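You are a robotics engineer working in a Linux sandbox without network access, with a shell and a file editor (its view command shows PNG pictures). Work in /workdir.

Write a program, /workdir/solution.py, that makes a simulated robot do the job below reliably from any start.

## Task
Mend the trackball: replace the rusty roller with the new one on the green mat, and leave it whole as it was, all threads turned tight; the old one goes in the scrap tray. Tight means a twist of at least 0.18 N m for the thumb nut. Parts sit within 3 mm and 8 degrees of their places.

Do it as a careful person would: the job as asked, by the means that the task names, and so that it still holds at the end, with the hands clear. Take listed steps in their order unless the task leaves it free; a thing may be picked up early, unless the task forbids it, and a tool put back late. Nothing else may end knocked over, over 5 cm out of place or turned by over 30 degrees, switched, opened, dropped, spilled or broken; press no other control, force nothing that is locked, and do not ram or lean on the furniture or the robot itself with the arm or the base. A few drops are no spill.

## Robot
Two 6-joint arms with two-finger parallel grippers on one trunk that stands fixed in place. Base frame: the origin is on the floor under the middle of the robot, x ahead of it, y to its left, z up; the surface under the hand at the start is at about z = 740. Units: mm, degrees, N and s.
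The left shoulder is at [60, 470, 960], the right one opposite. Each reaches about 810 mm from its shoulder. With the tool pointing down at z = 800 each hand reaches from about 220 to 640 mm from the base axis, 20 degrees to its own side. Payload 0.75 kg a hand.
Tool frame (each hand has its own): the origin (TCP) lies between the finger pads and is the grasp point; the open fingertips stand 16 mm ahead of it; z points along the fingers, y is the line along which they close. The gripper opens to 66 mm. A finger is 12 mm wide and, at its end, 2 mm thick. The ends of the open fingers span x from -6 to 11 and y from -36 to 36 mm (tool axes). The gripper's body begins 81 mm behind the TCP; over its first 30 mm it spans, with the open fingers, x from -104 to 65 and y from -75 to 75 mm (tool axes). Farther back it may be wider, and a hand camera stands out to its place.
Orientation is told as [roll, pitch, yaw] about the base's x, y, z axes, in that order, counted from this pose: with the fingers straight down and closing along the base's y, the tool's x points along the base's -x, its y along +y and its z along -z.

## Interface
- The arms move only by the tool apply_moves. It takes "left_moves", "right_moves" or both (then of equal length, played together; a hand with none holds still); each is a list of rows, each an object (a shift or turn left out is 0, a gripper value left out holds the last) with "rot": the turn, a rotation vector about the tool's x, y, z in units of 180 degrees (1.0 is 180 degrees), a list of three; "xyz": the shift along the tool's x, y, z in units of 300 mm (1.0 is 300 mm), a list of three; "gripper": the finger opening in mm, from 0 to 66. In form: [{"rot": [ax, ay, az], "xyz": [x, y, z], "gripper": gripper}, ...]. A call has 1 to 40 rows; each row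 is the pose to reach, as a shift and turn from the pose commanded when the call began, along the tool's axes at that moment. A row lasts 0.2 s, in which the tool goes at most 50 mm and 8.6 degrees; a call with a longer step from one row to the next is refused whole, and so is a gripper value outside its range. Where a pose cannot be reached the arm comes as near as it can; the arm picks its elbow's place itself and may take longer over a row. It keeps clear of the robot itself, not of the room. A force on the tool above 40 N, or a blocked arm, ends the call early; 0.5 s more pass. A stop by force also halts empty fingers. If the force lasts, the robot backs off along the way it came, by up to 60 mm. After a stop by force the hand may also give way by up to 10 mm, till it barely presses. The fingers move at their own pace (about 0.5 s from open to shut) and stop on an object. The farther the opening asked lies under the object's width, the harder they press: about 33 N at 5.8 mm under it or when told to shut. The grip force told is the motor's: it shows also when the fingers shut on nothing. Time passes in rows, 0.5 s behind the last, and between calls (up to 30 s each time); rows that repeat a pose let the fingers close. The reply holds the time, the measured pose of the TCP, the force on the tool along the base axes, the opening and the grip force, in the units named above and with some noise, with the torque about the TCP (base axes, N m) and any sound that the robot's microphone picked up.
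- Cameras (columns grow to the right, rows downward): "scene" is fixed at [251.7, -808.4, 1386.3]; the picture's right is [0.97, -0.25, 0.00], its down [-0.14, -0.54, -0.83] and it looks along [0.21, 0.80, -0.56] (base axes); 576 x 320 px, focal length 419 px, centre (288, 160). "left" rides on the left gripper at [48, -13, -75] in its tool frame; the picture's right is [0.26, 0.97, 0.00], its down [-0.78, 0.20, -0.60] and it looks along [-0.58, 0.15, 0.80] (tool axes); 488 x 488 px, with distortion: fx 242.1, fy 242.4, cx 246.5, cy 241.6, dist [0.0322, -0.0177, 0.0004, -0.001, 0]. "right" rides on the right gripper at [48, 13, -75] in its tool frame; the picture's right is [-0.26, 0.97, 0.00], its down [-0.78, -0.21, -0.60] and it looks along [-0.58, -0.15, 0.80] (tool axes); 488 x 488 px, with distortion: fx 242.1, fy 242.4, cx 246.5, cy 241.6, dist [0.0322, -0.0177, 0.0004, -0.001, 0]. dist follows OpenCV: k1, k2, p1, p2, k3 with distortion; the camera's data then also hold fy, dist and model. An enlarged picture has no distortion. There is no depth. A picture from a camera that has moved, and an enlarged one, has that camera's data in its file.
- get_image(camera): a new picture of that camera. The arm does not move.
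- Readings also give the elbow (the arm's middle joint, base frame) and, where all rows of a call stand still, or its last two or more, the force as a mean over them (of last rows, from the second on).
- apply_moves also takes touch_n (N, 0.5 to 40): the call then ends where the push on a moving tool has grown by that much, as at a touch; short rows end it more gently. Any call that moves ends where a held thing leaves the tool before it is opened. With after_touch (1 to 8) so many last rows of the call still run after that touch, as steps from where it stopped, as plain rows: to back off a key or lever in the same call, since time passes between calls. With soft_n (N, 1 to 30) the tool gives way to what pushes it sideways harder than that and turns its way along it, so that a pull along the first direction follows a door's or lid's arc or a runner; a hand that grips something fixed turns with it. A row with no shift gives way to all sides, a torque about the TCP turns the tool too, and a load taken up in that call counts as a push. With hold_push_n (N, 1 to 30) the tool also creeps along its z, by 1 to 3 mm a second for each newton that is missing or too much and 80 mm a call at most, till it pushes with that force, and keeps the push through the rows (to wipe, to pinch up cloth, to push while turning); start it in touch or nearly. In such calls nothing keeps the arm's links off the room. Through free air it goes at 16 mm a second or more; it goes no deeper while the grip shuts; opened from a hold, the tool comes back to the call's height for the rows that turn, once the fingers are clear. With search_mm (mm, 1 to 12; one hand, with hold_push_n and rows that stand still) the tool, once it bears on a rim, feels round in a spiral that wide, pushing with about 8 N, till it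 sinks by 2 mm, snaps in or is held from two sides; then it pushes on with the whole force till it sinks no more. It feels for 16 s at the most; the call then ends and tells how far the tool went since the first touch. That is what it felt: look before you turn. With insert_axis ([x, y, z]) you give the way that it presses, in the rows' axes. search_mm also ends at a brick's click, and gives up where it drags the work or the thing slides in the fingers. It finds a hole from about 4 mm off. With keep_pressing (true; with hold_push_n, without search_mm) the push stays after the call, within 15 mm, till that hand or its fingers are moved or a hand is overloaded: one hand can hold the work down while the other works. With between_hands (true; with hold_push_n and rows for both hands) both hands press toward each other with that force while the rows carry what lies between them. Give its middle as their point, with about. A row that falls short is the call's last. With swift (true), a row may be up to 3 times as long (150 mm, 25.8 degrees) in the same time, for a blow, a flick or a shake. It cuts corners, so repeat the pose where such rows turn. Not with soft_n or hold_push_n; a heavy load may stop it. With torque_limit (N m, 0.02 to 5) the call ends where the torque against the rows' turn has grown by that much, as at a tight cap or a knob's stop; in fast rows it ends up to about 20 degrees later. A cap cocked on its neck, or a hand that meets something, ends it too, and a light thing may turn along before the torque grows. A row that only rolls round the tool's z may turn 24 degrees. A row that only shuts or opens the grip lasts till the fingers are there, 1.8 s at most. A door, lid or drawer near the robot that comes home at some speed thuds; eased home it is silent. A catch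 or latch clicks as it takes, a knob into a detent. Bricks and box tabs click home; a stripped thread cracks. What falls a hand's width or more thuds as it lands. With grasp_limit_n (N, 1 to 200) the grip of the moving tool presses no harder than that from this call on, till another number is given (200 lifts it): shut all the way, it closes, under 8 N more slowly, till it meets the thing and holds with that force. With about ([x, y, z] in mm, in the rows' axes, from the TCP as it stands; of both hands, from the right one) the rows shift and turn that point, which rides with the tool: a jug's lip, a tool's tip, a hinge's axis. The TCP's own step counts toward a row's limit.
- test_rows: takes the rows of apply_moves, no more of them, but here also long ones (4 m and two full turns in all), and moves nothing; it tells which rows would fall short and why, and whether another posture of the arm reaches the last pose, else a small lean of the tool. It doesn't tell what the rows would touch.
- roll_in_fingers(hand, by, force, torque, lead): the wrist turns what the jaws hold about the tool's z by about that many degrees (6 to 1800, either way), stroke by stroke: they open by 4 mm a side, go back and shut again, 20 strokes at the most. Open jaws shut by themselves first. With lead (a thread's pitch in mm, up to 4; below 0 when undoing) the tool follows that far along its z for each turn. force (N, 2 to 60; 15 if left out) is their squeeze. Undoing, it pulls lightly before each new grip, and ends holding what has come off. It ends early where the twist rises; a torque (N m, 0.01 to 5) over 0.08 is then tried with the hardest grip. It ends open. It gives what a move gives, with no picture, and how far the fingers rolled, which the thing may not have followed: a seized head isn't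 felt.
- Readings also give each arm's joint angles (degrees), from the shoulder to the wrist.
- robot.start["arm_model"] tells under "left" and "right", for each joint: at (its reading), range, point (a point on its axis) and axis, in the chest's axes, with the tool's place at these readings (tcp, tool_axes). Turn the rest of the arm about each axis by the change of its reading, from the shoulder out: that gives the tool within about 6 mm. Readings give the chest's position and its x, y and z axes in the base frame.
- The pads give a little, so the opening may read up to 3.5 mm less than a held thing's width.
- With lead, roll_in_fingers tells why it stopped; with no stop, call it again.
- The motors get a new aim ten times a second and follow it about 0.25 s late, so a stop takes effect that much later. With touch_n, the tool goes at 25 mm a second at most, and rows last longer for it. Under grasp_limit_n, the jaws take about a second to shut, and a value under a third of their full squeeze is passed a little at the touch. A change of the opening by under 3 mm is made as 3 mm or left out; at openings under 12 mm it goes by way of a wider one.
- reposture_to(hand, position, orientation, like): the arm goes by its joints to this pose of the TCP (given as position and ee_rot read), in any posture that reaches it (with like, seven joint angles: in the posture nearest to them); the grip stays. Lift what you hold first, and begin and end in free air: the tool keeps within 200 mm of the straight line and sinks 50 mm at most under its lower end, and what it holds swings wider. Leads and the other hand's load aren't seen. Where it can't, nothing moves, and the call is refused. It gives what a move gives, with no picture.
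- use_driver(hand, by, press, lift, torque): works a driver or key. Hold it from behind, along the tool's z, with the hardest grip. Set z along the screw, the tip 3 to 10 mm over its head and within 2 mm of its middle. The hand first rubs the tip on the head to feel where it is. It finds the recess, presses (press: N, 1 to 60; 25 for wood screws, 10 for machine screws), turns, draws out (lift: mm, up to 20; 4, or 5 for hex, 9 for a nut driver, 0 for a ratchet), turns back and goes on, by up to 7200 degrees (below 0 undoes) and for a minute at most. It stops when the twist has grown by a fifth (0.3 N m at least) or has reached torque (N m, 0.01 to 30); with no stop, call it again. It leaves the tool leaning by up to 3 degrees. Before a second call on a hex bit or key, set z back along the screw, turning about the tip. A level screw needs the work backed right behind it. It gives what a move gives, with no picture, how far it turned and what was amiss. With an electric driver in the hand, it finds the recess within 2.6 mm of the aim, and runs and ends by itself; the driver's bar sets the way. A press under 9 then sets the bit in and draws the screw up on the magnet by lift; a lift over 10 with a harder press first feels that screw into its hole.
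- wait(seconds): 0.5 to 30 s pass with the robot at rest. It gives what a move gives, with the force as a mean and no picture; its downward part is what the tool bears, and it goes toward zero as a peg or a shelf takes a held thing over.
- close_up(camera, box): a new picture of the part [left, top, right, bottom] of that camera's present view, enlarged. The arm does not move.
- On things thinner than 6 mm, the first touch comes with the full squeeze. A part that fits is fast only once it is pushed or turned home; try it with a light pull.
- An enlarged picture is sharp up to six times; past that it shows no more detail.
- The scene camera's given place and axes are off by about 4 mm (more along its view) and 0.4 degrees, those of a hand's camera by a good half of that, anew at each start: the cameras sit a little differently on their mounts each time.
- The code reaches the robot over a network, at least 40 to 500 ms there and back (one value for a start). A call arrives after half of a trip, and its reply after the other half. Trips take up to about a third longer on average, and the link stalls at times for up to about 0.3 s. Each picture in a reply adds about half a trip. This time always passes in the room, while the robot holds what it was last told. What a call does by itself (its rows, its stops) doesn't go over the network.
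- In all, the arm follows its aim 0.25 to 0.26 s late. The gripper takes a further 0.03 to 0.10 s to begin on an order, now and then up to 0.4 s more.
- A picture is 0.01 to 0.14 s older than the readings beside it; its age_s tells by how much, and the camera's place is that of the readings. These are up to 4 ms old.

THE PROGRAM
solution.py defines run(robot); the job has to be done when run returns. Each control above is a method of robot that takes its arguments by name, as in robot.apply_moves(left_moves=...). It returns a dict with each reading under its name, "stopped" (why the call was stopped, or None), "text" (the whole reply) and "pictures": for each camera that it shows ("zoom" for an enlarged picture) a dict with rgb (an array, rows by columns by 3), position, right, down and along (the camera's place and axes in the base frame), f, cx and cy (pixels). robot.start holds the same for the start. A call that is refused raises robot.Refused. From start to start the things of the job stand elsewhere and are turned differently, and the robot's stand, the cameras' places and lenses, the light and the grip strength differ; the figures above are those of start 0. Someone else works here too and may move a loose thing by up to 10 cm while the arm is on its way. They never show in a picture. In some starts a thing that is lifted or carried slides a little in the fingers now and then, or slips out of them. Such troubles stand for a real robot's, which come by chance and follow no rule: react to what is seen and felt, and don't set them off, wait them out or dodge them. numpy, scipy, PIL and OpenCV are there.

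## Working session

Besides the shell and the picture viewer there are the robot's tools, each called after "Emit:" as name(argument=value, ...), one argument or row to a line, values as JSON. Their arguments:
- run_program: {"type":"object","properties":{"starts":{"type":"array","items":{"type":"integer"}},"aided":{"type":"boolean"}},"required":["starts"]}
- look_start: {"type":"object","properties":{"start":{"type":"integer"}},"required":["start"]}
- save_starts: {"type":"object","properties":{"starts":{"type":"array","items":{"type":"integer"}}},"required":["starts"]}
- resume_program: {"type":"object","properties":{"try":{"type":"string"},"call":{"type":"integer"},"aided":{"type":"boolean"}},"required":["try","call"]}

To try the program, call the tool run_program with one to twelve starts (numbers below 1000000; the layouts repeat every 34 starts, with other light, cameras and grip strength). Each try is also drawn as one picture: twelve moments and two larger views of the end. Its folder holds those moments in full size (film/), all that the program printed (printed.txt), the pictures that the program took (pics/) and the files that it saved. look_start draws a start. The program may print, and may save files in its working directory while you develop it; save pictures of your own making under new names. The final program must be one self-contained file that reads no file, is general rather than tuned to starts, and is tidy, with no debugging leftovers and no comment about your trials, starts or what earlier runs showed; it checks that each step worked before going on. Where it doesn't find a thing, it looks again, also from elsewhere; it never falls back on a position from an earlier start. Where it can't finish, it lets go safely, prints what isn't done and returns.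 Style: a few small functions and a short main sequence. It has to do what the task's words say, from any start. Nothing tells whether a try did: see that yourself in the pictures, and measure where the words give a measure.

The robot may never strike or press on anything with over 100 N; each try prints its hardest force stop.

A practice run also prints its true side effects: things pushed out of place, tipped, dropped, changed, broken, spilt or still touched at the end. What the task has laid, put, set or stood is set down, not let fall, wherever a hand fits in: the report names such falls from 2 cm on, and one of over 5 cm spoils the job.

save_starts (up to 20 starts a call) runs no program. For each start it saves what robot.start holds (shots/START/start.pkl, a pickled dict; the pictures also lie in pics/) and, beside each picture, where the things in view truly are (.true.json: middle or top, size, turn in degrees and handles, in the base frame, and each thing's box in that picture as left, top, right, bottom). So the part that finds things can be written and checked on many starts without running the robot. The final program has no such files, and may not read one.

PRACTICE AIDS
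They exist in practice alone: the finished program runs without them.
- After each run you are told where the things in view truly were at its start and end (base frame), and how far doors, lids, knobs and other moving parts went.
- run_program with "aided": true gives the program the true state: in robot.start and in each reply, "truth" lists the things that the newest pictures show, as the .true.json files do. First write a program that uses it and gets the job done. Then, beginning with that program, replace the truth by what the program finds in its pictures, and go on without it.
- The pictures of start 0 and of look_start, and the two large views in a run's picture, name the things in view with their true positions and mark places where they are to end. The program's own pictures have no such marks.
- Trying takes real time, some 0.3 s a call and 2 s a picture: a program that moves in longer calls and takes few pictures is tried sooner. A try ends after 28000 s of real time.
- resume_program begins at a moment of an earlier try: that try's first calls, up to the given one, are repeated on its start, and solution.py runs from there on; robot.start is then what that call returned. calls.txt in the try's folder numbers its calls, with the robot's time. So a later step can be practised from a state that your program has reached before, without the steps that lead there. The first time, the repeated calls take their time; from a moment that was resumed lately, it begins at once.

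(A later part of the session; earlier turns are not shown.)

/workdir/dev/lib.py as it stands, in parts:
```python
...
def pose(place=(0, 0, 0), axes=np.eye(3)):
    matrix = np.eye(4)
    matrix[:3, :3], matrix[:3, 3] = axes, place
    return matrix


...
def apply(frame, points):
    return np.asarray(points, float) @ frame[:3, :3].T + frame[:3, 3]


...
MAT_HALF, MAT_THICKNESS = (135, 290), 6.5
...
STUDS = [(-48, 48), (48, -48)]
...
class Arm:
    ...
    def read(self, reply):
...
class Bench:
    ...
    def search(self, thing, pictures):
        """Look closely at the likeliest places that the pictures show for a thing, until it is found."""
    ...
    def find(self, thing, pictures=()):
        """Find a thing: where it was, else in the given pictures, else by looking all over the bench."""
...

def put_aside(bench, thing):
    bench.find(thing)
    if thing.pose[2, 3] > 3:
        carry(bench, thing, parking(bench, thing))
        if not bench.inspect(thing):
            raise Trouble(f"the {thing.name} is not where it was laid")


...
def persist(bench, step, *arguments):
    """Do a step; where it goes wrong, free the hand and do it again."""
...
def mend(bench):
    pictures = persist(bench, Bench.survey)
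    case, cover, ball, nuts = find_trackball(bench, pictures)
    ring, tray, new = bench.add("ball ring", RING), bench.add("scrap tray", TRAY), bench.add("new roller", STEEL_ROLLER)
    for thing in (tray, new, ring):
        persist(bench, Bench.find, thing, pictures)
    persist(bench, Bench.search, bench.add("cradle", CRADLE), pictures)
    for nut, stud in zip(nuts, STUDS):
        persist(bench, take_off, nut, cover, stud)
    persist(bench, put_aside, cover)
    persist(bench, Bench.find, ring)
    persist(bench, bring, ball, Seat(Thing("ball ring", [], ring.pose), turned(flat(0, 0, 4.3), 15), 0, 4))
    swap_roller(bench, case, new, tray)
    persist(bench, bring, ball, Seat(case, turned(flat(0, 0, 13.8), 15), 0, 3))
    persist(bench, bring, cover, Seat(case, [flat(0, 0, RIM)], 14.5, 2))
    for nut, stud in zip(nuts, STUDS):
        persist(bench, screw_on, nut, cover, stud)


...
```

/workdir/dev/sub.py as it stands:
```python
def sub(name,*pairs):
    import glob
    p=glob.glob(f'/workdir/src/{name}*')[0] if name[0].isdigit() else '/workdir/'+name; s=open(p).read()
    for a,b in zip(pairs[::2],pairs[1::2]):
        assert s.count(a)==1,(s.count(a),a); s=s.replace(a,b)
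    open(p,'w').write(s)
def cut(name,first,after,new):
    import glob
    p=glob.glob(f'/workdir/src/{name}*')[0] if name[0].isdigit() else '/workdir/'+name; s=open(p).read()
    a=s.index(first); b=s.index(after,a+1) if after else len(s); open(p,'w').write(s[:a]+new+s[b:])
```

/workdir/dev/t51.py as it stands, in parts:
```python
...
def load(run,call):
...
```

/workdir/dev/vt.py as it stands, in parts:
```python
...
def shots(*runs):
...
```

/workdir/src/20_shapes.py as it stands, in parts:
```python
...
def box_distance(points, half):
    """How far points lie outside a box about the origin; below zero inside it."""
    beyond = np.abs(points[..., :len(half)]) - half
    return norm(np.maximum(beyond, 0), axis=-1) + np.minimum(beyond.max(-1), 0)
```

Emit:
run_program(
  starts=[75,78,92,93,94,109,112,79,83,96,72,91],
  aided=true,
)

```text
start 75: the program ran to its end; ended at 2680 s after 1409 calls; force stops 0; side effects: none; picture: runs/040_start75/film.png
truly, at the start (base frame, mm): roller middle [378.0, 25.0, 753.0], turned -99.0 degrees; yellow ball middle [495.0, 80.0, 786.0], turned -90.0 degrees; trackball cover middle [495.0, 80.0, 799.0], turned -90.0 degrees; thumb nut middle [447.0, 128.0, 804.0], turned -90.0 degrees; thumb nut middle [543.0, 32.0, 804.0], turned -90.0 degrees; scrap tray top [462.0, -70.0, 751.0], turned -87.0 degrees; trackball case middle [495.0, 80.0, 777.0], turned -90.0 degrees; green mat middle [465.0, 80.0, 751.0], turned -90.0 degrees; scrap tray middle [462.0, -70.0, 758.0], turned -87.0 degrees; yellow cloth middle [453.0, -347.0, 759.0], its own corners [[495.0, -449.0, 741.0], [478.0, -341.0, 741.0], [344.0, -259.0, 742.0], [531.0, -343.0, 742.0]], 25% lying open; gamepad leaflet middle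 [769.0, 190.0, 873.0], turned -90.0 degrees
truly, at the end (base frame, mm): roller middle [514.0, 74.0, 769.0], turned -98.0 degrees; yellow ball middle [488.0, 78.0, 786.0], turned -114.0 degrees; trackball cover middle [488.0, 78.0, 799.0], turned -98.0 degrees; thumb nut middle [528.0, 23.0, 804.0], turned -56.0 degrees; rusty roller middle [465.0, -70.0, 758.0], turned 66.0 degrees; scrap tray top [461.0, -69.0, 751.0], turned -87.0 degrees; pocket spray middle [355.0, -557.0, 783.0], turned -90.0 degrees; yellow cloth middle [453.0, -347.0, 759.0], its own corners [[495.0, -449.0, 741.0], [478.0, -341.0, 741.0], [344.0, -259.0, 742.0], [531.0, -343.0, 742.0]], 25% lying open; dusting brush middle [355.0, -620.0, 777.0], turned -90.0 degrees; pink arcade button middle [555.0, 460.0, 756.0], turned 90.0 degrees; orange arcade button middle [555.0, 528.0, 756.0], turned 90.0 degrees; blue spray cap middle [355.0, -683.0, 753.0], turned 90.0 degrees; teal arcade button middle [627.0, 460.0, 756.0], turned 90.0 degrees; swab tube middle [355.0, -746.0, 780.0], turned -90.0 degrees; white arcade button middle [627.0, 528.0, 756.0], turned 90.0 degrees; trackball case middle [488.0, 78.0, 777.0], turned -98.0 degrees
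A thumb nut is tight at 0.31 N m.
A thumb nut is tight at 0.25 N m.

start 78: the program ran to its end; ended at 3042 s after 1867 calls; force stops 2, the hardest at 40 N; side effects: none; picture: runs/040_start78/film.png
truly, at the start (base frame, mm): roller middle [415.0, 187.0, 753.0], turned 68.0 degrees; yellow ball middle [495.0, 80.0, 786.0], turned -90.0 degrees; trackball cover middle [495.0, 80.0, 799.0], turned -90.0 degrees; thumb nut middle [447.0, 128.0, 804.0], turned -90.0 degrees; thumb nut middle [543.0, 32.0, 804.0], turned -90.0 degrees; scrap tray top [358.0, 11.0, 751.0], turned 89.0 degrees; scrap tray middle [358.0, 11.0, 758.0], turned 89.0 degrees; trackball case middle [495.0, 80.0, 777.0], turned -90.0 degrees; green mat middle [465.0, 80.0, 751.0], turned -90.0 degrees; yellow cloth middle [453.0, -347.0, 759.0], its own corners [[495.0, -449.0, 741.0], [478.0, -341.0, 741.0], [344.0, -259.0, 742.0], [531.0, -343.0, 742.0]], 25% lying open; pink arcade button middle [555.0, 460.0, 756.0], turned 90.0 degrees
truly, at the end (base frame, mm): roller middle [521.0, 73.0, 769.0], turned -97.0 degrees; yellow ball middle [494.0, 77.0, 786.0], turned -114.0 degrees; trackball cover middle [495.0, 77.0, 799.0], turned -97.0 degrees; thumb nut middle [453.0, 130.0, 804.0], turned 59.0 degrees; thumb nut middle [536.0, 23.0, 804.0], turned 108.0 degrees; rusty roller middle [360.0, 14.0, 758.0], turned 114.0 degrees; scrap tray top [358.0, 11.0, 751.0], turned 89.0 degrees; yellow cloth middle [453.0, -347.0, 759.0], its own corners [[495.0, -449.0, 741.0], [478.0, -341.0, 741.0], [344.0, -259.0, 742.0], [531.0, -343.0, 742.0]], 25% lying open; pocket spray middle [355.0, -557.0, 783.0], turned -90.0 degrees; dusting brush middle [355.0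, -620.0, 777.0], turned -90.0 degrees; blue spray cap middle [355.0, -683.0, 753.0], turned 90.0 degrees; arcade stick case middle [640.0, 720.0, 784.0], turned -90.0 degrees; swab tube middle [355.0, -746.0, 780.0], turned -90.0 degrees
A thumb nut is tight at 0.29 N m.
A thumb nut is tight at 0.21 N m.

start 92: the program ran to its end; ended at 1838 s after 1120 calls; force stops 0; side effects: none; picture: runs/040_start92/film.png
truly, at the start (base frame, mm): roller middle [497.0, 191.0, 753.0], turned -32.0 degrees; yellow ball middle [495.0, 80.0, 786.0], turned -90.0 degrees; trackball cover middle [495.0, 80.0, 799.0], turned -90.0 degrees; thumb nut middle [447.0, 128.0, 804.0], turned -90.0 degrees; thumb nut middle [543.0, 32.0, 804.0], turned -90.0 degrees; scrap tray top [473.0, -122.0, 751.0], turned -17.0 degrees; scrap tray middle [473.0, -122.0, 758.0], turned -17.0 degrees; trackball case middle [495.0, 80.0, 777.0], turned -90.0 degrees; green mat middle [465.0, 80.0, 751.0], turned -90.0 degrees; yellow cloth middle [453.0, -347.0, 759.0], its own corners [[495.0, -449.0, 741.0], [478.0, -341.0, 741.0], [344.0, -259.0, 742.0], [531.0, -343.0, 742.0]], 25% lying open; gamepad leaflet middle [769.0, 190.0, 873.0], turned -90.0 degrees; orange arcade button middle [555.0, 528.0, 756.0], turned 90.0 degrees
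truly, at the end (base frame, mm): roller middle [521.0, 77.0, 769.0], turned -92.0 degrees; yellow ball middle [495.0, 78.0, 786.0], turned -94.0 degrees; trackball cover middle [495.0, 78.0, 799.0], turned -93.0 degrees; thumb nut middle [449.0, 128.0, 804.0], turned 64.0 degrees; thumb nut middle [541.0, 28.0, 804.0], turned 89.0 degrees; rusty roller middle [474.0, -128.0, 758.0], turned 44.0 degrees; scrap tray top [473.0, -122.0, 751.0], turned -17.0 degrees; pocket spray middle [355.0, -557.0, 783.0], turned -90.0 degrees; yellow cloth middle [453.0, -347.0, 759.0], its own corners [[495.0, -449.0, 741.0], [478.0, -341.0, 741.0], [344.0, -259.0, 742.0], [531.0, -343.0, 742.0]], 25% lying open; dusting brush middle [355.0, -620.0, 777.0], turned -90.0 degrees; blue spray cap middle [355.0, -683.0, 753.0], turned 90.0 degrees; scrap tray middle [473.0, -122.0, 758.0], turned -17.0 degrees; swab tube middle [355.0, -746.0, 780.0], turned -90.0 degrees; green mat middle [465.0, 80.0, 751.0], turned -90.0 degrees; trackball case middle [495.0, 78.0, 777.0], turned -92.0 degrees
A thumb nut is tight at 0.43 N m.
A thumb nut is tight at 0.22 N m.

start 93: the program ran to its end; ended at 2024 s after 1122 calls; force stops 0; side effects: none; picture: runs/040_start93/film.png
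truly, at the start (base frame, mm): roller middle [351.0, 105.0, 753.0], turned -106.0 degrees; yellow ball middle [495.0, 80.0, 786.0], turned -90.0 degrees; trackball cover middle [495.0, 80.0, 799.0], turned -90.0 degrees; thumb nut middle [447.0, 128.0, 804.0], turned -90.0 degrees; thumb nut middle [543.0, 32.0, 804.0], turned -90.0 degrees; scrap tray top [550.0, -79.0, 751.0], turned 78.0 degrees; trackball case middle [495.0, 80.0, 777.0], turned -90.0 degrees; green mat middle [465.0, 80.0, 751.0], turned -90.0 degrees; scrap tray middle [550.0, -79.0, 758.0], turned 78.0 degrees; gamepad leaflet middle [769.0, 190.0, 873.0], turned -90.0 degrees; yellow cloth middle [453.0, -347.0, 759.0], its own corners [[495.0, -449.0, 741.0], [478.0, -341.0, 741.0], [344.0, -259.0, 742.0], [531.0, -343.0, 742.0]], 25% lying open; teal arcade button middle [627.0, 460.0, 756.0], turned 90.0 degrees; orange arcade button middle [555.0, 528.0, 756.0], turned 90.0 degrees
truly, at the end (base frame, mm): roller middle [512.0, 69.0, 769.0], turned -100.0 degrees; yellow ball middle [486.0, 73.0, 786.0], turned -97.0 degrees; trackball cover middle [485.0, 74.0, 799.0], turned -99.0 degrees; thumb nut middle [446.0, 128.0, 804.0], turned 53.0 degrees; thumb nut middle [525.0, 18.0, 804.0], turned -82.0 degrees; rusty roller middle [554.0, -85.0, 758.0], turned -132.0 degrees; scrap tray top [550.0, -78.0, 751.0], turned 78.0 degrees; pocket spray middle [355.0, -557.0, 783.0], turned -90.0 degrees; yellow cloth middle [453.0, -347.0, 759.0], its own corners [[495.0, -449.0, 741.0], [478.0, -341.0, 741.0], [344.0, -259.0, 742.0], [531.0, -343.0, 742.0]], 25% lying open; dusting brush middle [355.0, -620.0, 777.0], turned -90.0 degrees; blue spray cap middle [355.0, -683.0, 753.0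], turned 90.0 degrees; swab tube middle [355.0, -746.0, 780.0], turned -90.0 degrees; green mat middle [464.0, 81.0, 751.0], turned -90.0 degrees; trackball case middle [486.0, 73.0, 777.0], turned -100.0 degrees; black tray middle [520.0, -675.0, 754.0], turned -90.0 degrees
A thumb nut is tight at 0.26 N m.
A thumb nut is tight at 0.28 N m.

start 94: the program ran to its end; ended at 2758 s after 1480 calls; force stops 1, the hardest at 40 N; side effects: none; picture: runs/040_start94/film.png
truly, at the start (base frame, mm): roller middle [303.0, -135.0, 747.0], turned -137.0 degrees; yellow ball middle [495.0, 80.0, 786.0], turned -90.0 degrees; trackball cover middle [495.0, 80.0, 799.0], turned -90.0 degrees; thumb nut middle [447.0, 128.0, 804.0], turned -90.0 degrees; thumb nut middle [543.0, 32.0, 804.0], turned -90.0 degrees; scrap tray top [478.0, -122.0, 751.0], turned -174.0 degrees; scrap tray middle [478.0, -122.0, 758.0], turned -174.0 degrees; trackball case middle [495.0, 80.0, 777.0], turned -90.0 degrees; yellow cloth middle [453.0, -347.0, 759.0], its own corners [[495.0, -449.0, 741.0], [479.0, -341.0, 741.0], [344.0, -259.0, 742.0], [531.0, -343.0, 742.0]], 25% lying open; green mat middle [465.0, 80.0, 751.0], turned -90.0 degrees; trackball leaflet middle [769.0, -245.0, 873.0], turned -90.0 degrees; orange arcade button middle [555.0, 528.0, 756.0], turned 90.0 degrees; arcade stick case middle [640.0, 720.0, 784.0], turned -90.0 degrees
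truly, at the end (base frame, mm): roller middle [513.0, 71.0, 769.0], turned -102.0 degrees; yellow ball middle [487.0, 77.0, 786.0], turned -103.0 degrees; trackball cover middle [487.0, 77.0, 799.0], turned -102.0 degrees; thumb nut middle [450.0, 134.0, 804.0], turned 52.0 degrees; thumb nut middle [524.0, 20.0, 804.0], turned -54.0 degrees; rusty roller middle [479.0, -121.0, 758.0], turned -146.0 degrees; scrap tray top [477.0, -121.0, 751.0], turned -174.0 degrees; pocket spray middle [355.0, -557.0, 783.0], turned -90.0 degrees; yellow cloth middle [453.0, -347.0, 759.0], its own corners [[495.0, -449.0, 741.0], [479.0, -341.0, 741.0], [344.0, -259.0, 742.0], [531.0, -343.0, 742.0]], 25% lying open; dusting brush middle [355.0, -620.0, 777.0], turned -90.0 degrees; pink arcade button middle [555.0, 460.0, 756.0], turned 90.0 degrees; orange arcade button middle [555.0, 528.0, 756.0], turned 90.0 degrees; blue spray cap middle [355.0, -683.0, 753.0], turned 90.0 degrees; teal arcade button middle [627.0, 460.0, 756.0], turned 90.0 degrees; scrap tray middle [477.0, -121.0, 758.0], turned -174.0 degrees; white arcade button middle [627.0, 528.0, 756.0], turned 90.0 degrees
A thumb nut is tight at 0.36 N m.
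A thumb nut is tight at 0.29 N m.

start 109: the program ran to its end; ended at 1910 s after 1218 calls; force stops 0; side effects: none; picture: runs/040_start109/film.png
truly, at the start (base frame, mm): roller middle [378.0, 25.0, 753.0], turned -99.0 degrees; yellow ball middle [495.0, 80.0, 786.0], turned -90.0 degrees; trackball cover middle [495.0, 80.0, 799.0], turned -90.0 degrees; thumb nut middle [447.0, 128.0, 804.0], turned -90.0 degrees; thumb nut middle [543.0, 32.0, 804.0], turned -90.0 degrees; scrap tray top [462.0, -70.0, 751.0], turned -87.0 degrees; scrap tray middle [462.0, -70.0, 758.0], turned -87.0 degrees; trackball case middle [495.0, 80.0, 777.0], turned -90.0 degrees; green mat middle [465.0, 80.0, 751.0], turned -90.0 degrees; yellow cloth middle [453.0, -347.0, 759.0], its own corners [[495.0, -449.0, 741.0], [478.0, -341.0, 741.0], [344.0, -259.0, 742.0], [531.0, -343.0, 742.0]], 25% lying open
truly, at the end (base frame, mm): roller middle [515.0, 72.0, 769.0], turned -99.0 degrees; yellow ball middle [489.0, 77.0, 786.0], turned -117.0 degrees; trackball cover middle [488.0, 77.0, 799.0], turned -99.0 degrees; thumb nut middle [449.0, 132.0, 804.0], turned -1.0 degrees; thumb nut middle [528.0, 21.0, 804.0], turned -52.0 degrees; rusty roller middle [462.0, -73.0, 758.0], turned -143.0 degrees; scrap tray top [462.0, -69.0, 751.0], turned -87.0 degrees; pocket spray middle [355.0, -557.0, 783.0], turned -90.0 degrees; yellow cloth middle [453.0, -347.0, 759.0], its own corners [[495.0, -449.0, 741.0], [478.0, -341.0, 741.0], [344.0, -259.0, 742.0], [531.0, -343.0, 742.0]], 25% lying open; dusting brush middle [355.0, -620.0, 777.0], turned -90.0 degrees; blue spray cap middle [355.0, -683.0, 753.0], turned 90.0 degrees; swab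 tube middle [355.0, -746.0, 780.0], turned -90.0 degrees; green mat middle [465.0, 81.0, 751.0], turned -90.0 degrees; trackball case middle [489.0, 77.0, 777.0], turned -99.0 degrees; black tray middle [520.0, -675.0, 754.0], turned -90.0 degrees
A thumb nut is tight at 0.35 N m.
A thumb nut is tight at 0.20 N m.

start 112: the program ran to its end; ended at 2295 s after 1248 calls; force stops 0; side effects: none; picture: runs/040_start112/film.png
truly, at the start (base frame, mm): roller middle [415.0, 187.0, 753.0], turned 68.0 degrees; yellow ball middle [495.0, 80.0, 786.0], turned -90.0 degrees; trackball cover middle [495.0, 80.0, 799.0], turned -90.0 degrees; thumb nut middle [447.0, 128.0, 804.0], turned -90.0 degrees; thumb nut middle [543.0, 32.0, 804.0], turned -90.0 degrees; scrap tray top [358.0, 11.0, 751.0], turned 89.0 degrees; scrap tray middle [358.0, 11.0, 758.0], turned 89.0 degrees; trackball case middle [495.0, 80.0, 777.0], turned -90.0 degrees; green mat middle [465.0, 80.0, 751.0], turned -90.0 degrees; yellow cloth middle [453.0, -347.0, 759.0], its own corners [[495.0, -449.0, 741.0], [478.0, -341.0, 741.0], [344.0, -259.0, 742.0], [531.0, -343.0, 742.0]], 25% lying open; pink arcade button middle [555.0, 460.0, 756.0], turned 90.0 degrees
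truly, at the end (base frame, mm): yellow ball middle [490.0, 82.0, 786.0], turned -110.0 degrees; trackball cover middle [490.0, 82.0, 799.0], turned -93.0 degrees; thumb nut middle [536.0, 31.0, 804.0], turned -57.0 degrees; rusty roller middle [359.0, 13.0, 758.0], turned -66.0 degrees; scrap tray top [358.0, 12.0, 751.0], turned 89.0 degrees; pocket spray middle [355.0, -557.0, 783.0], turned -90.0 degrees; yellow cloth middle [453.0, -347.0, 759.0], its own corners [[495.0, -449.0, 741.0], [478.0, -341.0, 741.0], [344.0, -259.0, 742.0], [531.0, -343.0, 742.0]], 25% lying open; dusting brush middle [355.0, -620.0, 777.0], turned -90.0 degrees; pink arcade button middle [555.0, 460.0, 756.0], turned 90.0 degrees; orange arcade button middle [555.0, 528.0, 756.0], turned 90.0 degrees; blue spray cap middle [355.0, -683.0, 753.0], turned 90.0 degrees; teal arcade button middle [627.0, 460.0, 756.0], turned 90.0 degrees; white arcade button middle [627.0, 528.0, 756.0], turned 90.0 degrees; swab tube middle [355.0, -746.0, 780.0], turned -90.0 degrees; trackball case middle [490.0, 82.0, 777.0], turned -93.0 degrees; green mat middle [465.0, 81.0, 751.0], turned -90.0 degrees
A thumb nut is tight at 0.27 N m.
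A thumb nut is tight at 0.25 N m.

start 79: the program ran to its end; ended at 1767 s after 1060 calls; force stops 0; side effects: none; picture: runs/040_start79/film.png
truly, at the start (base frame, mm): roller middle [304.0, -31.0, 753.0], turned 32.0 degrees; yellow ball middle [445.0, -20.0, 786.0], turned -90.0 degrees; trackball cover middle [445.0, -20.0, 799.0], turned -90.0 degrees; thumb nut middle [397.0, 28.0, 804.0], turned -90.0 degrees; thumb nut middle [493.0, -68.0, 804.0], turned -90.0 degrees; scrap tray top [455.0, -181.0, 751.0], turned 139.0 degrees; trackball case middle [445.0, -20.0, 777.0], turned -90.0 degrees; green mat middle [415.0, -20.0, 751.0], turned -90.0 degrees; scrap tray middle [455.0, -181.0, 758.0], turned 139.0 degrees; pink arcade button middle [505.0, 360.0, 756.0], turned 90.0 degrees; gamepad leaflet middle [719.0, 90.0, 873.0], turned -90.0 degrees; teal arcade button middle [577.0, 360.0, 756.0], turned 90.0 degrees; yellow cloth middle [403.0, -447.0, 759.0], its own corners [[445.0, -549.0, 741.0], [428.0, -441.0, 741.0], [294.0, -359.0, 742.0], [481.0, -443.0, 742.0]], 25% lying open
truly, at the end (base frame, mm): yellow ball middle [448.0, -25.0, 786.0], turned -105.0 degrees; trackball cover middle [448.0, -24.0, 799.0], turned -89.0 degrees; thumb nut middle [400.0, 23.0, 804.0], turned 36.0 degrees; thumb nut middle [496.0, -72.0, 804.0], turned 33.0 degrees; rusty roller middle [457.0, -179.0, 758.0], turned 25.0 degrees; scrap tray top [455.0, -181.0, 751.0], turned 139.0 degrees; yellow cloth middle [403.0, -447.0, 759.0], its own corners [[445.0, -549.0, 741.0], [428.0, -441.0, 741.0], [294.0, -359.0, 742.0], [481.0, -443.0, 742.0]], 25% lying open; orange arcade button middle [505.0, 428.0, 756.0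], turned 90.0 degrees; pink arcade button middle [505.0, 360.0, 756.0], turned 90.0 degrees; white arcade button middle [577.0, 428.0, 756.0], turned 90.0 degrees; scrap tray middle [455.0, -181.0, 758.0], turned 139.0 degrees; teal arcade button middle [577.0, 360.0, 756.0], turned 90.0 degrees; pocket spray middle [305.0, -657.0, 783.0], turned -90.0 degrees; blue arcade button middle [649.0, 428.0, 756.0], turned 90.0 degrees; dusting brush middle [305.0, -720.0, 777.0], turned -90.0 degrees; arcade stick case middle [590.0, 620.0, 784.0], turned -90.0 degrees
A thumb nut is tight at 0.33 N m.
A thumb nut is tight at 0.23 N m.

start 83: the program ran to its end; ended at 1941 s after 1200 calls; force stops 0; side effects: none; picture: runs/040_start83/film.png
truly, at the start (base frame, mm): roller middle [294.0, -29.0, 753.0], turned 109.0 degrees; yellow ball middle [445.0, 30.0, 786.0], turned -90.0 degrees; trackball cover middle [445.0, 30.0, 799.0], turned -90.0 degrees; thumb nut middle [397.0, 78.0, 804.0], turned -90.0 degrees; thumb nut middle [493.0, -18.0, 804.0], turned -90.0 degrees; scrap tray top [428.0, -149.0, 751.0], turned -34.0 degrees; trackball case middle [445.0, 30.0, 777.0], turned -90.0 degrees; green mat middle [415.0, 30.0, 751.0], turned -90.0 degrees; scrap tray middle [428.0, -149.0, 758.0], turned -34.0 degrees; yellow cloth middle [403.0, -397.0, 759.0], its own corners [[445.0, -499.0, 741.0], [428.0, -391.0, 741.0], [294.0, -309.0, 742.0], [481.0, -393.0, 742.0]], 25% lying open; gamepad leaflet middle [719.0, 140.0, 873.0], turned -90.0 degrees; pink arcade button middle [505.0, 410.0, 756.0], turned 90.0 degrees
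truly, at the end (base frame, mm): yellow ball middle [458.0, 20.0, 786.0], turned -81.0 degrees; trackball cover middle [457.0, 20.0, 799.0], turned -93.0 degrees; thumb nut middle [413.0, 71.0, 804.0], turned 68.0 degrees; thumb nut middle [503.0, -31.0, 804.0], turned 60.0 degrees; rusty roller middle [431.0, -151.0, 758.0], turned -134.0 degrees; scrap tray top [428.0, -149.0, 751.0], turned -34.0 degrees; yellow cloth middle [403.0, -397.0, 759.0], its own corners [[445.0, -499.0, 741.0], [428.0, -391.0, 741.0], [294.0, -309.0, 742.0], [481.0, -393.0, 742.0]], 25% lying open; pink arcade button middle [505.0, 410.0, 756.0], turned 90.0 degrees; pocket spray middle [305.0, -607.0, 783.0], turned -90.0 degrees; orange arcade button middle [505.0, 478.0, 756.0], turned 90.0 degrees; teal arcade button middle [577.0, 410.0, 756.0], turned 90.0 degrees; dusting brush middle [305.0, -670.0, 777.0], turned -90.0 degrees; white arcade button middle [577.0, 478.0, 756.0], turned 90.0 degrees; scrap tray middle [428.0, -149.0, 758.0], turned -34.0 degrees; yellow arcade button middle [649.0, 410.0, 756.0], turned 90.0 degrees; blue arcade button middle [649.0, 478.0, 756.0], turned 90.0 degrees
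A thumb nut is tight at 0.22 N m.
A thumb nut is tight at 0.22 N m.

start 96: the program ran to its end; ended at 1920 s after 1134 calls; force stops 0; side effects: none; picture: runs/040_start96/film.png
truly, at the start (base frame, mm): roller middle [297.0, -220.0, 753.0], turned -46.0 degrees; yellow ball middle [445.0, 30.0, 786.0], turned -90.0 degrees; trackball cover middle [445.0, 30.0, 799.0], turned -90.0 degrees; thumb nut middle [397.0, 78.0, 804.0], turned -90.0 degrees; thumb nut middle [493.0, -18.0, 804.0], turned -90.0 degrees; scrap tray top [445.0, -163.0, 751.0], turned -134.0 degrees; trackball case middle [445.0, 30.0, 777.0], turned -90.0 degrees; green mat middle [415.0, 30.0, 751.0], turned -90.0 degrees; scrap tray middle [445.0, -163.0, 758.0], turned -134.0 degrees; yellow cloth middle [403.0, -397.0, 759.0], its own corners [[445.0, -499.0, 741.0], [428.0, -391.0, 741.0], [294.0, -309.0, 742.0], [481.0, -393.0, 742.0]], 25% lying open; gamepad leaflet middle [719.0, 140.0, 873.0], turned -90.0 degrees
truly, at the end (base frame, mm): yellow ball middle [452.0, 20.0, 786.0], turned -106.0 degrees; trackball cover middle [452.0, 19.0, 799.0], turned -92.0 degrees; thumb nut middle [406.0, 69.0, 804.0], turned 54.0 degrees; thumb nut middle [499.0, -30.0, 804.0], turned 27.0 degrees; rusty roller middle [449.0, -164.0, 758.0], turned -134.0 degrees; scrap tray top [445.0, -163.0, 751.0], turned -134.0 degrees; yellow cloth middle [403.0, -397.0, 759.0], its own corners [[445.0, -499.0, 741.0], [428.0, -391.0, 741.0], [294.0, -309.0, 742.0], [481.0, -393.0, 742.0]], 25% lying open; pocket spray middle [305.0, -607.0, 783.0], turned -90.0 degrees; orange arcade button middle [505.0, 478.0, 756.0], turned 90.0 degrees; teal arcade button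 middle [577.0, 410.0, 756.0], turned 90.0 degrees; dusting brush middle [305.0, -670.0, 777.0], turned -90.0 degrees; white arcade button middle [577.0, 478.0, 756.0], turned 90.0 degrees; scrap tray middle [445.0, -163.0, 758.0], turned -134.0 degrees; yellow arcade button middle [649.0, 410.0, 756.0], turned 90.0 degrees; blue arcade button middle [649.0, 478.0, 756.0], turned 90.0 degrees; blue spray cap middle [305.0, -733.0, 753.0], turned 90.0 degrees
A thumb nut is tight at 0.37 N m.
A thumb nut is tight at 0.26 N m.

start 72: the program ran to its end; ended at 2905 s after 1145 calls; force stops 0; side effects: none; picture: runs/040_start72/film.png
truly, at the start (base frame, mm): roller middle [288.0, -50.0, 753.0], turned 122.0 degrees; yellow ball middle [445.0, 30.0, 786.0], turned -90.0 degrees; trackball cover middle [445.0, 30.0, 799.0], turned -90.0 degrees; thumb nut middle [397.0, 78.0, 804.0], turned -90.0 degrees; thumb nut middle [493.0, -18.0, 804.0], turned -90.0 degrees; scrap tray top [459.0, -149.0, 751.0], turned 120.0 degrees; scrap tray middle [459.0, -149.0, 758.0], turned 120.0 degrees; trackball case middle [445.0, 30.0, 777.0], turned -90.0 degrees; green mat middle [415.0, 30.0, 751.0], turned -90.0 degrees; yellow cloth middle [403.0, -397.0, 759.0], its own corners [[445.0, -499.0, 741.0], [428.0, -391.0, 741.0], [294.0, -309.0, 742.0], [481.0, -393.0, 742.0]], 25% lying open
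truly, at the end (base frame, mm): yellow ball middle [500.0, 170.0, 776.0], turned -76.0 degrees; trackball cover middle [385.0, 219.0, 753.0], turned -138.0 degrees; thumb nut middle [315.0, 21.0, 754.0], turned 91.0 degrees; thumb nut middle [325.0, -26.0, 754.0], turned 103.0 degrees; rusty roller middle [453.0, -152.0, 757.0], turned 32.0 degrees; scrap tray top [459.0, -149.0, 751.0], turned 120.0 degrees; yellow cloth middle [403.0, -397.0, 759.0], its own corners [[445.0, -499.0, 741.0], [428.0, -391.0, 741.0], [294.0, -309.0, 742.0], [481.0, -393.0, 742.0]], 25% lying open; pink arcade button middle [505.0, 410.0, 756.0], turned 90.0 degrees; pocket spray middle [305.0, -607.0, 783.0], turned -90.0 degrees; teal arcade button middle [577.0, 410.0, 756.0], turned 90.0 degrees; dusting brush middle [305.0, -670.0, 777.0], turned -90.0 degrees; scrap tray middle [459.0, -149.0, 758.0], turned 120.0 degrees; yellow arcade button middle [649.0, 410.0, 756.0], turned 90.0 degrees; blue arcade button middle [649.0, 478.0, 756.0], turned 90.0 degrees; blue spray cap middle [305.0, -733.0, 753.0], turned 90.0 degrees; trackball leaflet middle [719.0, -295.0, 873.0], turned -90.0 degrees
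The trackball is not mended: the new roller is not as it was.

start 91: the program ran to its end; ended at 1562 s after 971 calls; force stops 0; side effects: none; picture: runs/040_start91/film.png
truly, at the start (base frame, mm): roller middle [232.0, 57.0, 747.0], turned 119.0 degrees; yellow ball middle [445.0, 180.0, 786.0], turned -90.0 degrees; trackball cover middle [445.0, 180.0, 799.0], turned -90.0 degrees; thumb nut middle [397.0, 228.0, 804.0], turned -90.0 degrees; thumb nut middle [493.0, 132.0, 804.0], turned -90.0 degrees; scrap tray top [526.0, 30.0, 751.0], turned 90.0 degrees; yellow cloth middle [403.0, -247.0, 759.0], its own corners [[445.0, -349.0, 741.0], [428.0, -241.0, 741.0], [294.0, -159.0, 742.0], [481.0, -243.0, 742.0]], 25% lying open; scrap tray middle [526.0, 30.0, 758.0], turned 90.0 degrees; trackball case middle [445.0, 180.0, 777.0], turned -90.0 degrees; pink arcade button middle [505.0, 560.0, 756.0], turned 90.0 degrees; green mat middle [415.0, 180.0, 751.0], turned -90.0 degrees; teal arcade button middle [577.0, 560.0, 756.0], turned 90.0 degrees; orange arcade button middle [505.0, 628.0, 756.0], turned 90.0 degrees; gamepad leaflet middle [719.0, 290.0, 873.0], turned -90.0 degrees; white arcade button middle [577.0, 628.0, 756.0], turned 90.0 degrees; yellow arcade button middle [649.0, 560.0, 756.0], turned 90.0 degrees
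truly, at the end (base frame, mm): roller middle [431.0, 203.0, 769.0], turned 30.0 degrees; yellow ball middle [444.0, 180.0, 786.0], turned -88.0 degrees; trackball cover middle [444.0, 180.0, 799.0], turned -91.0 degrees; thumb nut middle [396.0, 229.0, 804.0], turned 65.0 degrees; thumb nut middle [492.0, 132.0, 804.0], turned 63.0 degrees; rusty roller middle [528.0, 31.0, 758.0], turned -146.0 degrees; scrap tray top [526.0, 30.0, 751.0], turned 90.0 degrees; pocket spray middle [305.0, -457.0, 783.0], turned -90.0 degrees; dusting brush middle [305.0, -520.0, 777.0], turned -90.0 degrees; blue spray cap middle [305.0, -583.0, 753.0], turned 90.0 degrees; yellow cloth middle [403.0, -247.0, 759.0], its own corners [[445.0, -349.0, 741.0], [428.0, -241.0, 741.0], [294.0, -159.0, 742.0], [481.0, -243.0, 742.0]], 25% lying open; swab tube middle [305.0, -646.0, 780.0], turned -90.0 degrees; trackball case middle [444.0, 180.0, 777.0], turned -90.0 degrees; green mat middle [415.0, 180.0, 751.0], turned -90.0 degrees; pink arcade button middle [505.0, 560.0, 756.0], turned 90.0 degrees; black tray middle [470.0, -575.0, 754.0], turned -90.0 degrees
A thumb nut is tight at 0.44 N m.
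A thumb nut is tight at 0.39 N m.
```

```bash
cd /workdir; cat > dev/t78.py <<'E'
import pickle,glob,re,numpy as np
for d in sorted(glob.glob('/workdir/runs/03[1-9]_*')+glob.glob('/workdir/runs/04*'),key=lambda d:int(d.split('start')[1])%34):
    try: S=pickle.load(open(d+'/shots.pkl','rb'))
    except Exception: continue
    if not S or S[0][0]>5 or not S[0][-1]: continue
    t=open(d+'/notes.txt').read(); m=re.search(r'^spin (\d+)',t,re.M); k=re.search(r'^take (\d+) new',t,re.M); k=int(k.group(1)) if k else 9999
    mat=[c for s in S for n,c,*_ in s[-1] if n=='green mat'][0]
    tr=[]
    for s in S:
        r=[np.array(c)-[mat[0],mat[1],746.5] for n,c,y,ti in s[-1] if n=='roller' and c[2]<765]
        if r and s[0]<k:
            if not tr or np.linalg.norm(r[0]-tr[-1][2])>4: tr.append([s[0],s[0],r[0]])
            else: tr[-1][1]=s[0]
    if len(tr)>1 or (tr and abs(abs(tr[0][2][0])-135)<20): print(int(d.split('start')[1])%34,d.split('/')[-1],'touch',m and int(m.group(1)),[(a,b,*p.round().astype(int).tolist()) for a,b,p in tr][:4])
E
python3 dev/t78.py; for d in runs/040_*; do echo == $d; grep TROUBLE $d/notes.txt | cut -c9-120; done
```

```text
3 033_start3 touch 77 [(1, 493, -151, -55, 0)]
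3 039_start71 touch 79 [(1, 465, -151, -55, 0)]
4 033_start4 touch 75 [(1, 64, -127, -80, 6), (77, 591, -192, -106, 0)]
4 039_start38 touch 75 [(1, 66, -127, -80, 6), (77, 646, -303, -142, -694)]
4 040_start72 touch 72 [(1, 64, -127, -80, 6), (74, 1136, -301, -142, -694)]
7 040_start75 touch 72 [(1, 558, -87, -55, 6), (563, 595, -56, -11, 8)]
15 031_start15 touch 82 [(1, 530, -121, -59, 6)]
15 035_start49 touch 75 [(1, 513, -121, -59, 6)]
15 040_start83 touch 81 [(1, 569, -121, -59, 6)]
19 033_start19 touch 74 [(1, 571, -24, -202, 6), (574, 622, -25, -103, 8)]
26 031_start26 touch 80 [(1, 621, -162, -215, 0), (625, 657, -150, -150, 0)]
28 032_start28 touch 81 [(1, 529, -118, -250, 6)]
28 040_start96 touch 81 [(1, 509, -118, -250, 6)]
31 033_start31 touch 81 [(1, 510, -120, 35, 6)]
31 035_start65 touch 73 [(1, 484, -120, 35, 6)]
33 033_start33 touch 73 [(1, 447, -123, -32, 6)]
33 039_start67 touch 68 [(1, 417, -123, -32, 6)]
== runs/040_start109
== runs/040_start112
== runs/040_start72
578 the new roller is not as it was
694 the fingers do not get round the new roller
721 the new roller is not as it was
797 the fingers do not get round the new roller
839 the new roller is not as it was
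865 the new roller is not as it was
919 the new roller is not as it was
1067 the new roller is not as it was
1094 the new roller is not as it was
1136 the new roller is not as it was
== runs/040_start75
563 the new roller is not as it was
968 the left arm was stopped: stopped in row 5 (left hand): the held thing left the tool; the commanded pose is 
== runs/040_start78
985 the left arm was stopped: stopped in row 3 (left hand): the force on the tool passed its limit at 40 N (the 
1199 the left arm was stopped: stopped in row 9 (left hand): the force on the tool passed its limit at 40 N (the
1622 a thumb nut is not tight on the cover
== runs/040_start79
== runs/040_start83
== runs/040_start91
288 the left arm was stopped: stopped in row 8 (left hand): the held thing left the tool; the commanded pose is 
== runs/040_start92
== runs/040_start93
== runs/040_start94
1340 a thumb nut is not tight on the cover
1366 the left arm was stopped: stopped in row 2 (left hand): the force on the tool passed its limit at 40 N (the
1419 the left arm was stopped: stopped in row 2 (left hand): the held thing left the tool; the commanded pose is
== runs/040_start96
```

```bash
cd /workdir; PYTHONPATH=dev python3 - <<'E'
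from sub import *
sub('70','''def put_aside(bench, thing):
    bench.find(thing)
    if thing.pose[2, 3] > 3:
''','''def put_aside(bench, thing):
    """Lay a thing on a bare spot if it rests on another thing, or on the mat's edge where a jolt could upset it."""
    bench.find(thing)
    ends = apply(thing.pose, np.outer((-1.1, 1.1), (thing.kind.radius, 0, 0)))
    if thing.pose[2, 3] > 3 or box_distance(ends, MAT_HALF).prod() < 0:
''')
sub('90','''    for nut, stud in zip(nuts, STUDS):
        persist(bench, take_off, nut, cover, stud)
''','''    persist(bench, put_aside, new)
    for nut, stud in zip(nuts, STUDS):
        persist(bench, take_off, nut, cover, stud)
''')
E
for r in 78 94; do echo == $r; awk '/^screw_on/{c++} c>=2' runs/040_start$r/notes.txt | grep -v "cover \|jump\|   !" | python3 -c "
import sys,re
for l in sys.stdin:
    w=l.split()
    if w[0]=='see':
        m=re.search(r'true \[(.*?)\] (\S+) (\S+)',l); v=m.group(1).split(); print('(%s %s %s y%s)'%(v[0][:-1],v[1][:-1],v[2],m.group(2)[:-2]),end='')
    elif w[0]=='wind': print(' W'+w[1]+':'+w[2],end='')
    else: print('\n'+l[:70].rstrip(),end=' ')
"; done
```

```text
== 78

  meas 939 thumb nut none true [-112.  -157.     7.5] 112.0 0 
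  meas 941 thumb nut none true [-112.  -157.     7.5] 112.0 0 
  meas 943 thumb nut none true [-112.  -157.     7.5] 112.0 0 
stand_upright 943 thumb nut l 
put_aside 943 thumb nut l (-112 -157 7.5 y112)
  -> left cost 23.3 save 11.5 [  0.6  -0.8   6.4 -16.4 -13.3 -51.9] 
surround 947 thumb nut l (-112 -157 7.5 y112)
take 960 thumb nut l 
  width 24.3 grasp [  1.2  -1.4   6.8 -16.4 -13.7 -51.7] 
set_down 967 l 
  hold 970 None [  0.9  -1.3   6.4 -16.5 -13.6 -52. ] at [ 76.4 -48.6 
  hold 972 None [  1.   -1.4   6.2 -16.6 -13.5 -52.5] at [ 75.2 -47.8 
TROUBLE 985 the left arm was stopped: stopped in row 3 (left hand): th 
free_hand 985 l 
  -> left cost 10.8 save 0.0 [  1.   -1.4   6.2 -16.6 -13.5 -52.5] 
set_down 991 l 
  meas 1007 thumb nut none true [ -28.  -120.     7.5] 119.0 0 
  meas 1009 thumb nut none true [ -28.  -120.     7.5] 119.0 0 
  meas 1011 thumb nut none true [ -28.  -120.     7.5] 119.0 0 
stand_upright 1011 thumb nut l 
put_aside 1011 thumb nut l (-28 -120 7.5 y119)
  -> left cost 24.0 save 11.3 [  0.6  -0.8   6.4 -16.4 -13.3 -51.9] 
surround 1016 thumb nut l (-28 -120 7.5 y119)
take 1032 thumb nut l 
  width 23.9 grasp [ -0.   -0.    4.7 -16.6 -13.2 -51.8] 
set_down 1038 l 
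  hold 1041 None [ -0.1  -0.2   4.1 -16.2 -13.5 -51.8] at [ 74.  -48.5 
  hold 1043 None [  0.2  -0.4   3.8 -16.3 -13.7 -51.8] at [ 75.9 -46.7 
  meas 1069 thumb nut [ 77.2 -48.3  56.6  -1.1] true [ 77.  -48.   63. 
  -> left cost 25.0 save 0.0 [  0.8  -0.6   6.4 -13.9 -15.9 -41.9] 
surround 1069 thumb nut l (77 -48 63.5 y157)
  settle 1074 +16 () [ 0.7  0.8 -1.3 -0.1 -0.3  0.1] 
spin 1100 l (77 -48 63.5 y140)(77 -48 63.5 y115)(77 -48 63.5 y85)(77 -48 63.5 y57)(77 -48 63.5 y31)
spin 1126 l (77 -48 62.5 y-81)(77 -48 62.5 y162)(76 -48 62.5 y42)(76 -49 61.5 y-79)(76 -49 61.5 y161)(76 -50 61.5 y41)(76 -51 60.5 y-81)(76 -51 60.5 y162)(76 -51 60.5 y41)
TROUBLE 1199 the left arm was stopped: stopped in row 9 (left hand): t 
free_hand 1199 l 
  meas 1212 thumb nut [ 76.5 -51.1  52.9  -2.9] true [ 76.  -51.   60. 
  -> left cost 27.9 save 0.0 [  0.8  -0.6   6.4 -13.9 -15.9 -41.9] 
surround 1212 thumb nut l (76 -51 60.5 y-2)
spin 1222 l (76 -51 59.5 y-28)(76 -51 59.5 y-51)(76 -51 59.5 y-69)(76 -51 59.5 y-96)(76 -51 59.5 y-127)
spin 1237 l (76 -51 59.5 y152)(76 -51 59.5 y86)(76 -51 59.5 y18) W1260:0.10(76 -51 58.5 y-41) W1274:-0.03(76 -51 58.5 y-113) W1292:-0.12(75 -51 58.5 y-172) W1308:-0.02(75 -51 58.5 y127) W1323:0.04(75 -50 58.5 y78) W1335:-0.12(75 -51 58.5 y7) W1353:-0.01(75 -52 57.5 y-53) W1367:-0.12(75 -51 57.5 y-113) W1383:-0.07(75 -52 57.5 y-173) W1396:-0.12(75 -52 57.5 y143) W1412:0.05(75 -52 57.5 y128) W1424:0.16(75 -52 57.5 y124) W1431:0.26(75 -52 57.5 y124) W1445:0.17(74 -52 57.5 y122)
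  settle 1446 +13 (0.9, 1.5) [ 0.5  0.2  0.4 -0.3 -0.3  0.1]  W1469:0.17(74 -54 57.5 y120) W1484:0.14(74 -55 57.5 y118) W1497:0.10(74 -55 57.5 y116) W1511:0.05(74 -55 57.5 y115) W1524:0.10(74 -55 57.5 y114) W1539:0.01(74 -55 57.5 y114) W1555:0.07(73 -55 57.5 y113) W1571:0.09(73 -55 57.5 y111)
  settle 1572 +12 (0.9, 1.5) [ 0.   0.3 -0.4 -0.2  0.1  0.1]  W1595:0.08(73 -55 57.5 y111) W1609:0.05(72 -57 57.5 y109)
TROUBLE 1622 a thumb nut is not tight on the cover 
free_hand 1622 l 
  meas 1633 thumb nut [ 72.9 -55.8  50.5  -6.6] true [ 72.  -57.   57. 
  -> left cost 55.7 save 0.0 [  1.   -1.8   4.3 -21.1 -11.7 117.8] 
surround 1633 thumb nut l (72 -57 57.5 y109) W1652:-0.12(72 -57 57.5 y109)
  settle 1653 +21 (0.9, 1.5) [ -0.2   3.1   1.9   2.5 -12.6 -32.2]  W1680:0.10(73 -57 57.5 y109)
  settle 1681 +21 (0.9, 1.5) [ -4.2  -1.5   2.3   1.1 -13.7 -33. ]  W1708:0.09(72 -56 57.5 y109)
  settle 1709 +21 (0.9, 1.5) [ -3.8  -1.5   2.2   0.8 -13.8 -32.6]  W1736:0.17(72 -57 57.5 y109)
  settle 1737 +21 (0.9, 1.5) [ -3.6   0.1   2.2   1.  -13.8 -33. ]  W1763:0.13(72 -57 57.5 y109)
  settle 1764 +21 (0.9, 1.5) [ -4.8   0.6   3.1   1.  -13.7 -33.3]  W1791:0.21(71 -57 57.5 y108)
  settle 1792 +21 (0.9, 1.5) [ -5.    0.2   2.2   0.8 -13.5 -33.1]  W1818:0.20(71 -57 57.5 y108)
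  settle 1819 +21 (0.9, 1.5) [ -2.3   1.4   3.8   0.6 -13.7 -32.9] 
  settle 1840 +21 (2, 4) [ -3.1   2.3  17.4   4.3  -8.9 -31.4] 
  meas 1866 thumb nut [ 71.9 -57.5  50.4  -7.3] true [ 71.  -57.   57. 
END 1867 cpu 265 looks 237 == 94

  meas 878 thumb nut none true [-99.  -21.    7.5] 3.0 0 
  meas 880 thumb nut none true [-99.  -21.    7.5] 3.0 0 
  meas 882 thumb nut none true [-99.  -21.    7.5] 3.0 0 
stand_upright 882 thumb nut l 
put_aside 882 thumb nut l (-99 -21 7.5 y3)
  -> left cost 20.2 save 9.0 [  0.7  -0.6   6.  -11.8 -13.7 -41.4] 
surround 884 thumb nut l (-99 -21 7.5 y3)
take 899 thumb nut l 
  width 24.4 grasp [  1.3  -1.1   6.9 -11.9 -13.8 -41.2] 
set_down 909 l 
  hold 913 None [  0.9  -1.4   6.  -11.4 -13.5 -40.8] at [ 77.2 -47.5 
  hold 915 None [  1.2  -1.5   5.7 -11.4 -13.7 -40.7] at [ 77.2 -45.9 
  meas 932 thumb nut [ 78.  -48.   56.7   0.2] true [ 78.  -48.   63.5 
  -> left cost 22.6 save 0.0 [  0.8  -0.6   6.4 -13.9 -15.9 -41.9] 
surround 932 thumb nut l (78 -48 63.5 y19)
  settle 937 +12 () [-0.5  0.7 -0.5  0.3  0.  -0.1] 
spin 952 l (78 -48 63.5 y-6)(78 -48 63.5 y-34)(78 -48 63.5 y-61)(78 -48 63.5 y-87)(78 -48 63.5 y-111)
spin 962 l (78 -48 62.5 y130)(78 -48 62.5 y11)(78 -48 62.5 y-110)(78 -48 61.5 y130)(78 -48 61.5 y10)(78 -48 61.5 y-109)(78 -49 60.5 y131)(78 -49 60.5 y11)(78 -49 60.5 y-109)(77 -49 59.5 y131)(77 -49 59.5 y10)(77 -49 59.5 y-99)(77 -50 58.5 y161)(77 -50 58.5 y43) W1025:-0.09(77 -49 58.5 y-20) W1040:-0.10(77 -50 58.5 y-81) W1053:0.03(77 -50 58.5 y-141) W1069:-0.04(77 -51 57.5 y159) W1086:0.01(76 -51 57.5 y99) W1101:-0.07(76 -51 57.5 y32) W1116:-0.11(76 -52 57.5 y-15) W1123:0.26(76 -52 57.5 y-25) W1137:0.14(76 -54 57.5 y-29) W1150:0.17(76 -53 57.5 y-31) W1163:0.15(76 -53 57.5 y-33) W1174:0.02(76 -53 57.5 y-34) W1188:0.03(76 -53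 57.5 y-35) W1201:-0.00(77 -53 57.5 y-36) W1212:-0.03(77 -53 57.5 y-36) W1229:-0.06(76 -53 57.5 y-37) W1245:0.01(76 -53 57.5 y-38) W1252:-0.04(76 -53 57.5 y-38) W1263:0.06(76 -53 57.5 y-39) W1274:0.10(76 -54 57.5 y-40) W1288:0.08(76 -54 57.5 y-41) W1303:-0.02(76 -54 57.5 y-42) W1315:0.15(75 -55 57.5 y-43) W1329:0.12(75 -55 57.5 y-44)
TROUBLE 1340 a thumb nut is not tight on the cover 
free_hand 1340 l 
  meas 1344 thumb nut [ 75.1 -54.   51.3  -5.1] true [ 75.  -55.   57. 
  -> left cost 45.1 save 0.7 [  0.7  -2.    4.3 -22.7  -8.  108.4] 
surround 1344 thumb nut l (75 -55 57.5 y-44) W1358:0.09(69 -57 57.5 y-47)
TROUBLE 1366 the left arm was stopped: stopped in row 2 (left hand): t 
free_hand 1366 l 
  meas 1379 thumb nut [ 68.7 -55.9  50.8  -7.9] true [ 69.  -57.   57. 
  -> left cost 50.9 save 0.1 [  0.9   0.2   7.2   5.1 -26.6  11.2] 
surround 1379 thumb nut l (69 -57 57.5 y-48) W1398:0.17(68 -57 57.5 y-49) W1412:0.10(66 -59 57.5 y-51)
TROUBLE 1419 the left arm was stopped: stopped in row 2 (left hand): t 
free_hand 1419 l 
  meas 1433 thumb nut [ 63.1 -59.2  51.  -10.6] true [ 63.  -60.   57. 
  -> left cost 38.3 save 0.0 [  1.    0.    6.4  -0.  -21.    0. ] 
surround 1433 thumb nut l (63 -60 57.5 y-52) W1452:0.25(63 -60 57.5 y-53) W1458:0.29(60 -61 57.5 y-54)
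  meas 1479 thumb nut [ 59.6 -60.4  51.2 -12.2] true [ 60.  -61.   57. 
END 1480 cpu 225 looks 225 
```

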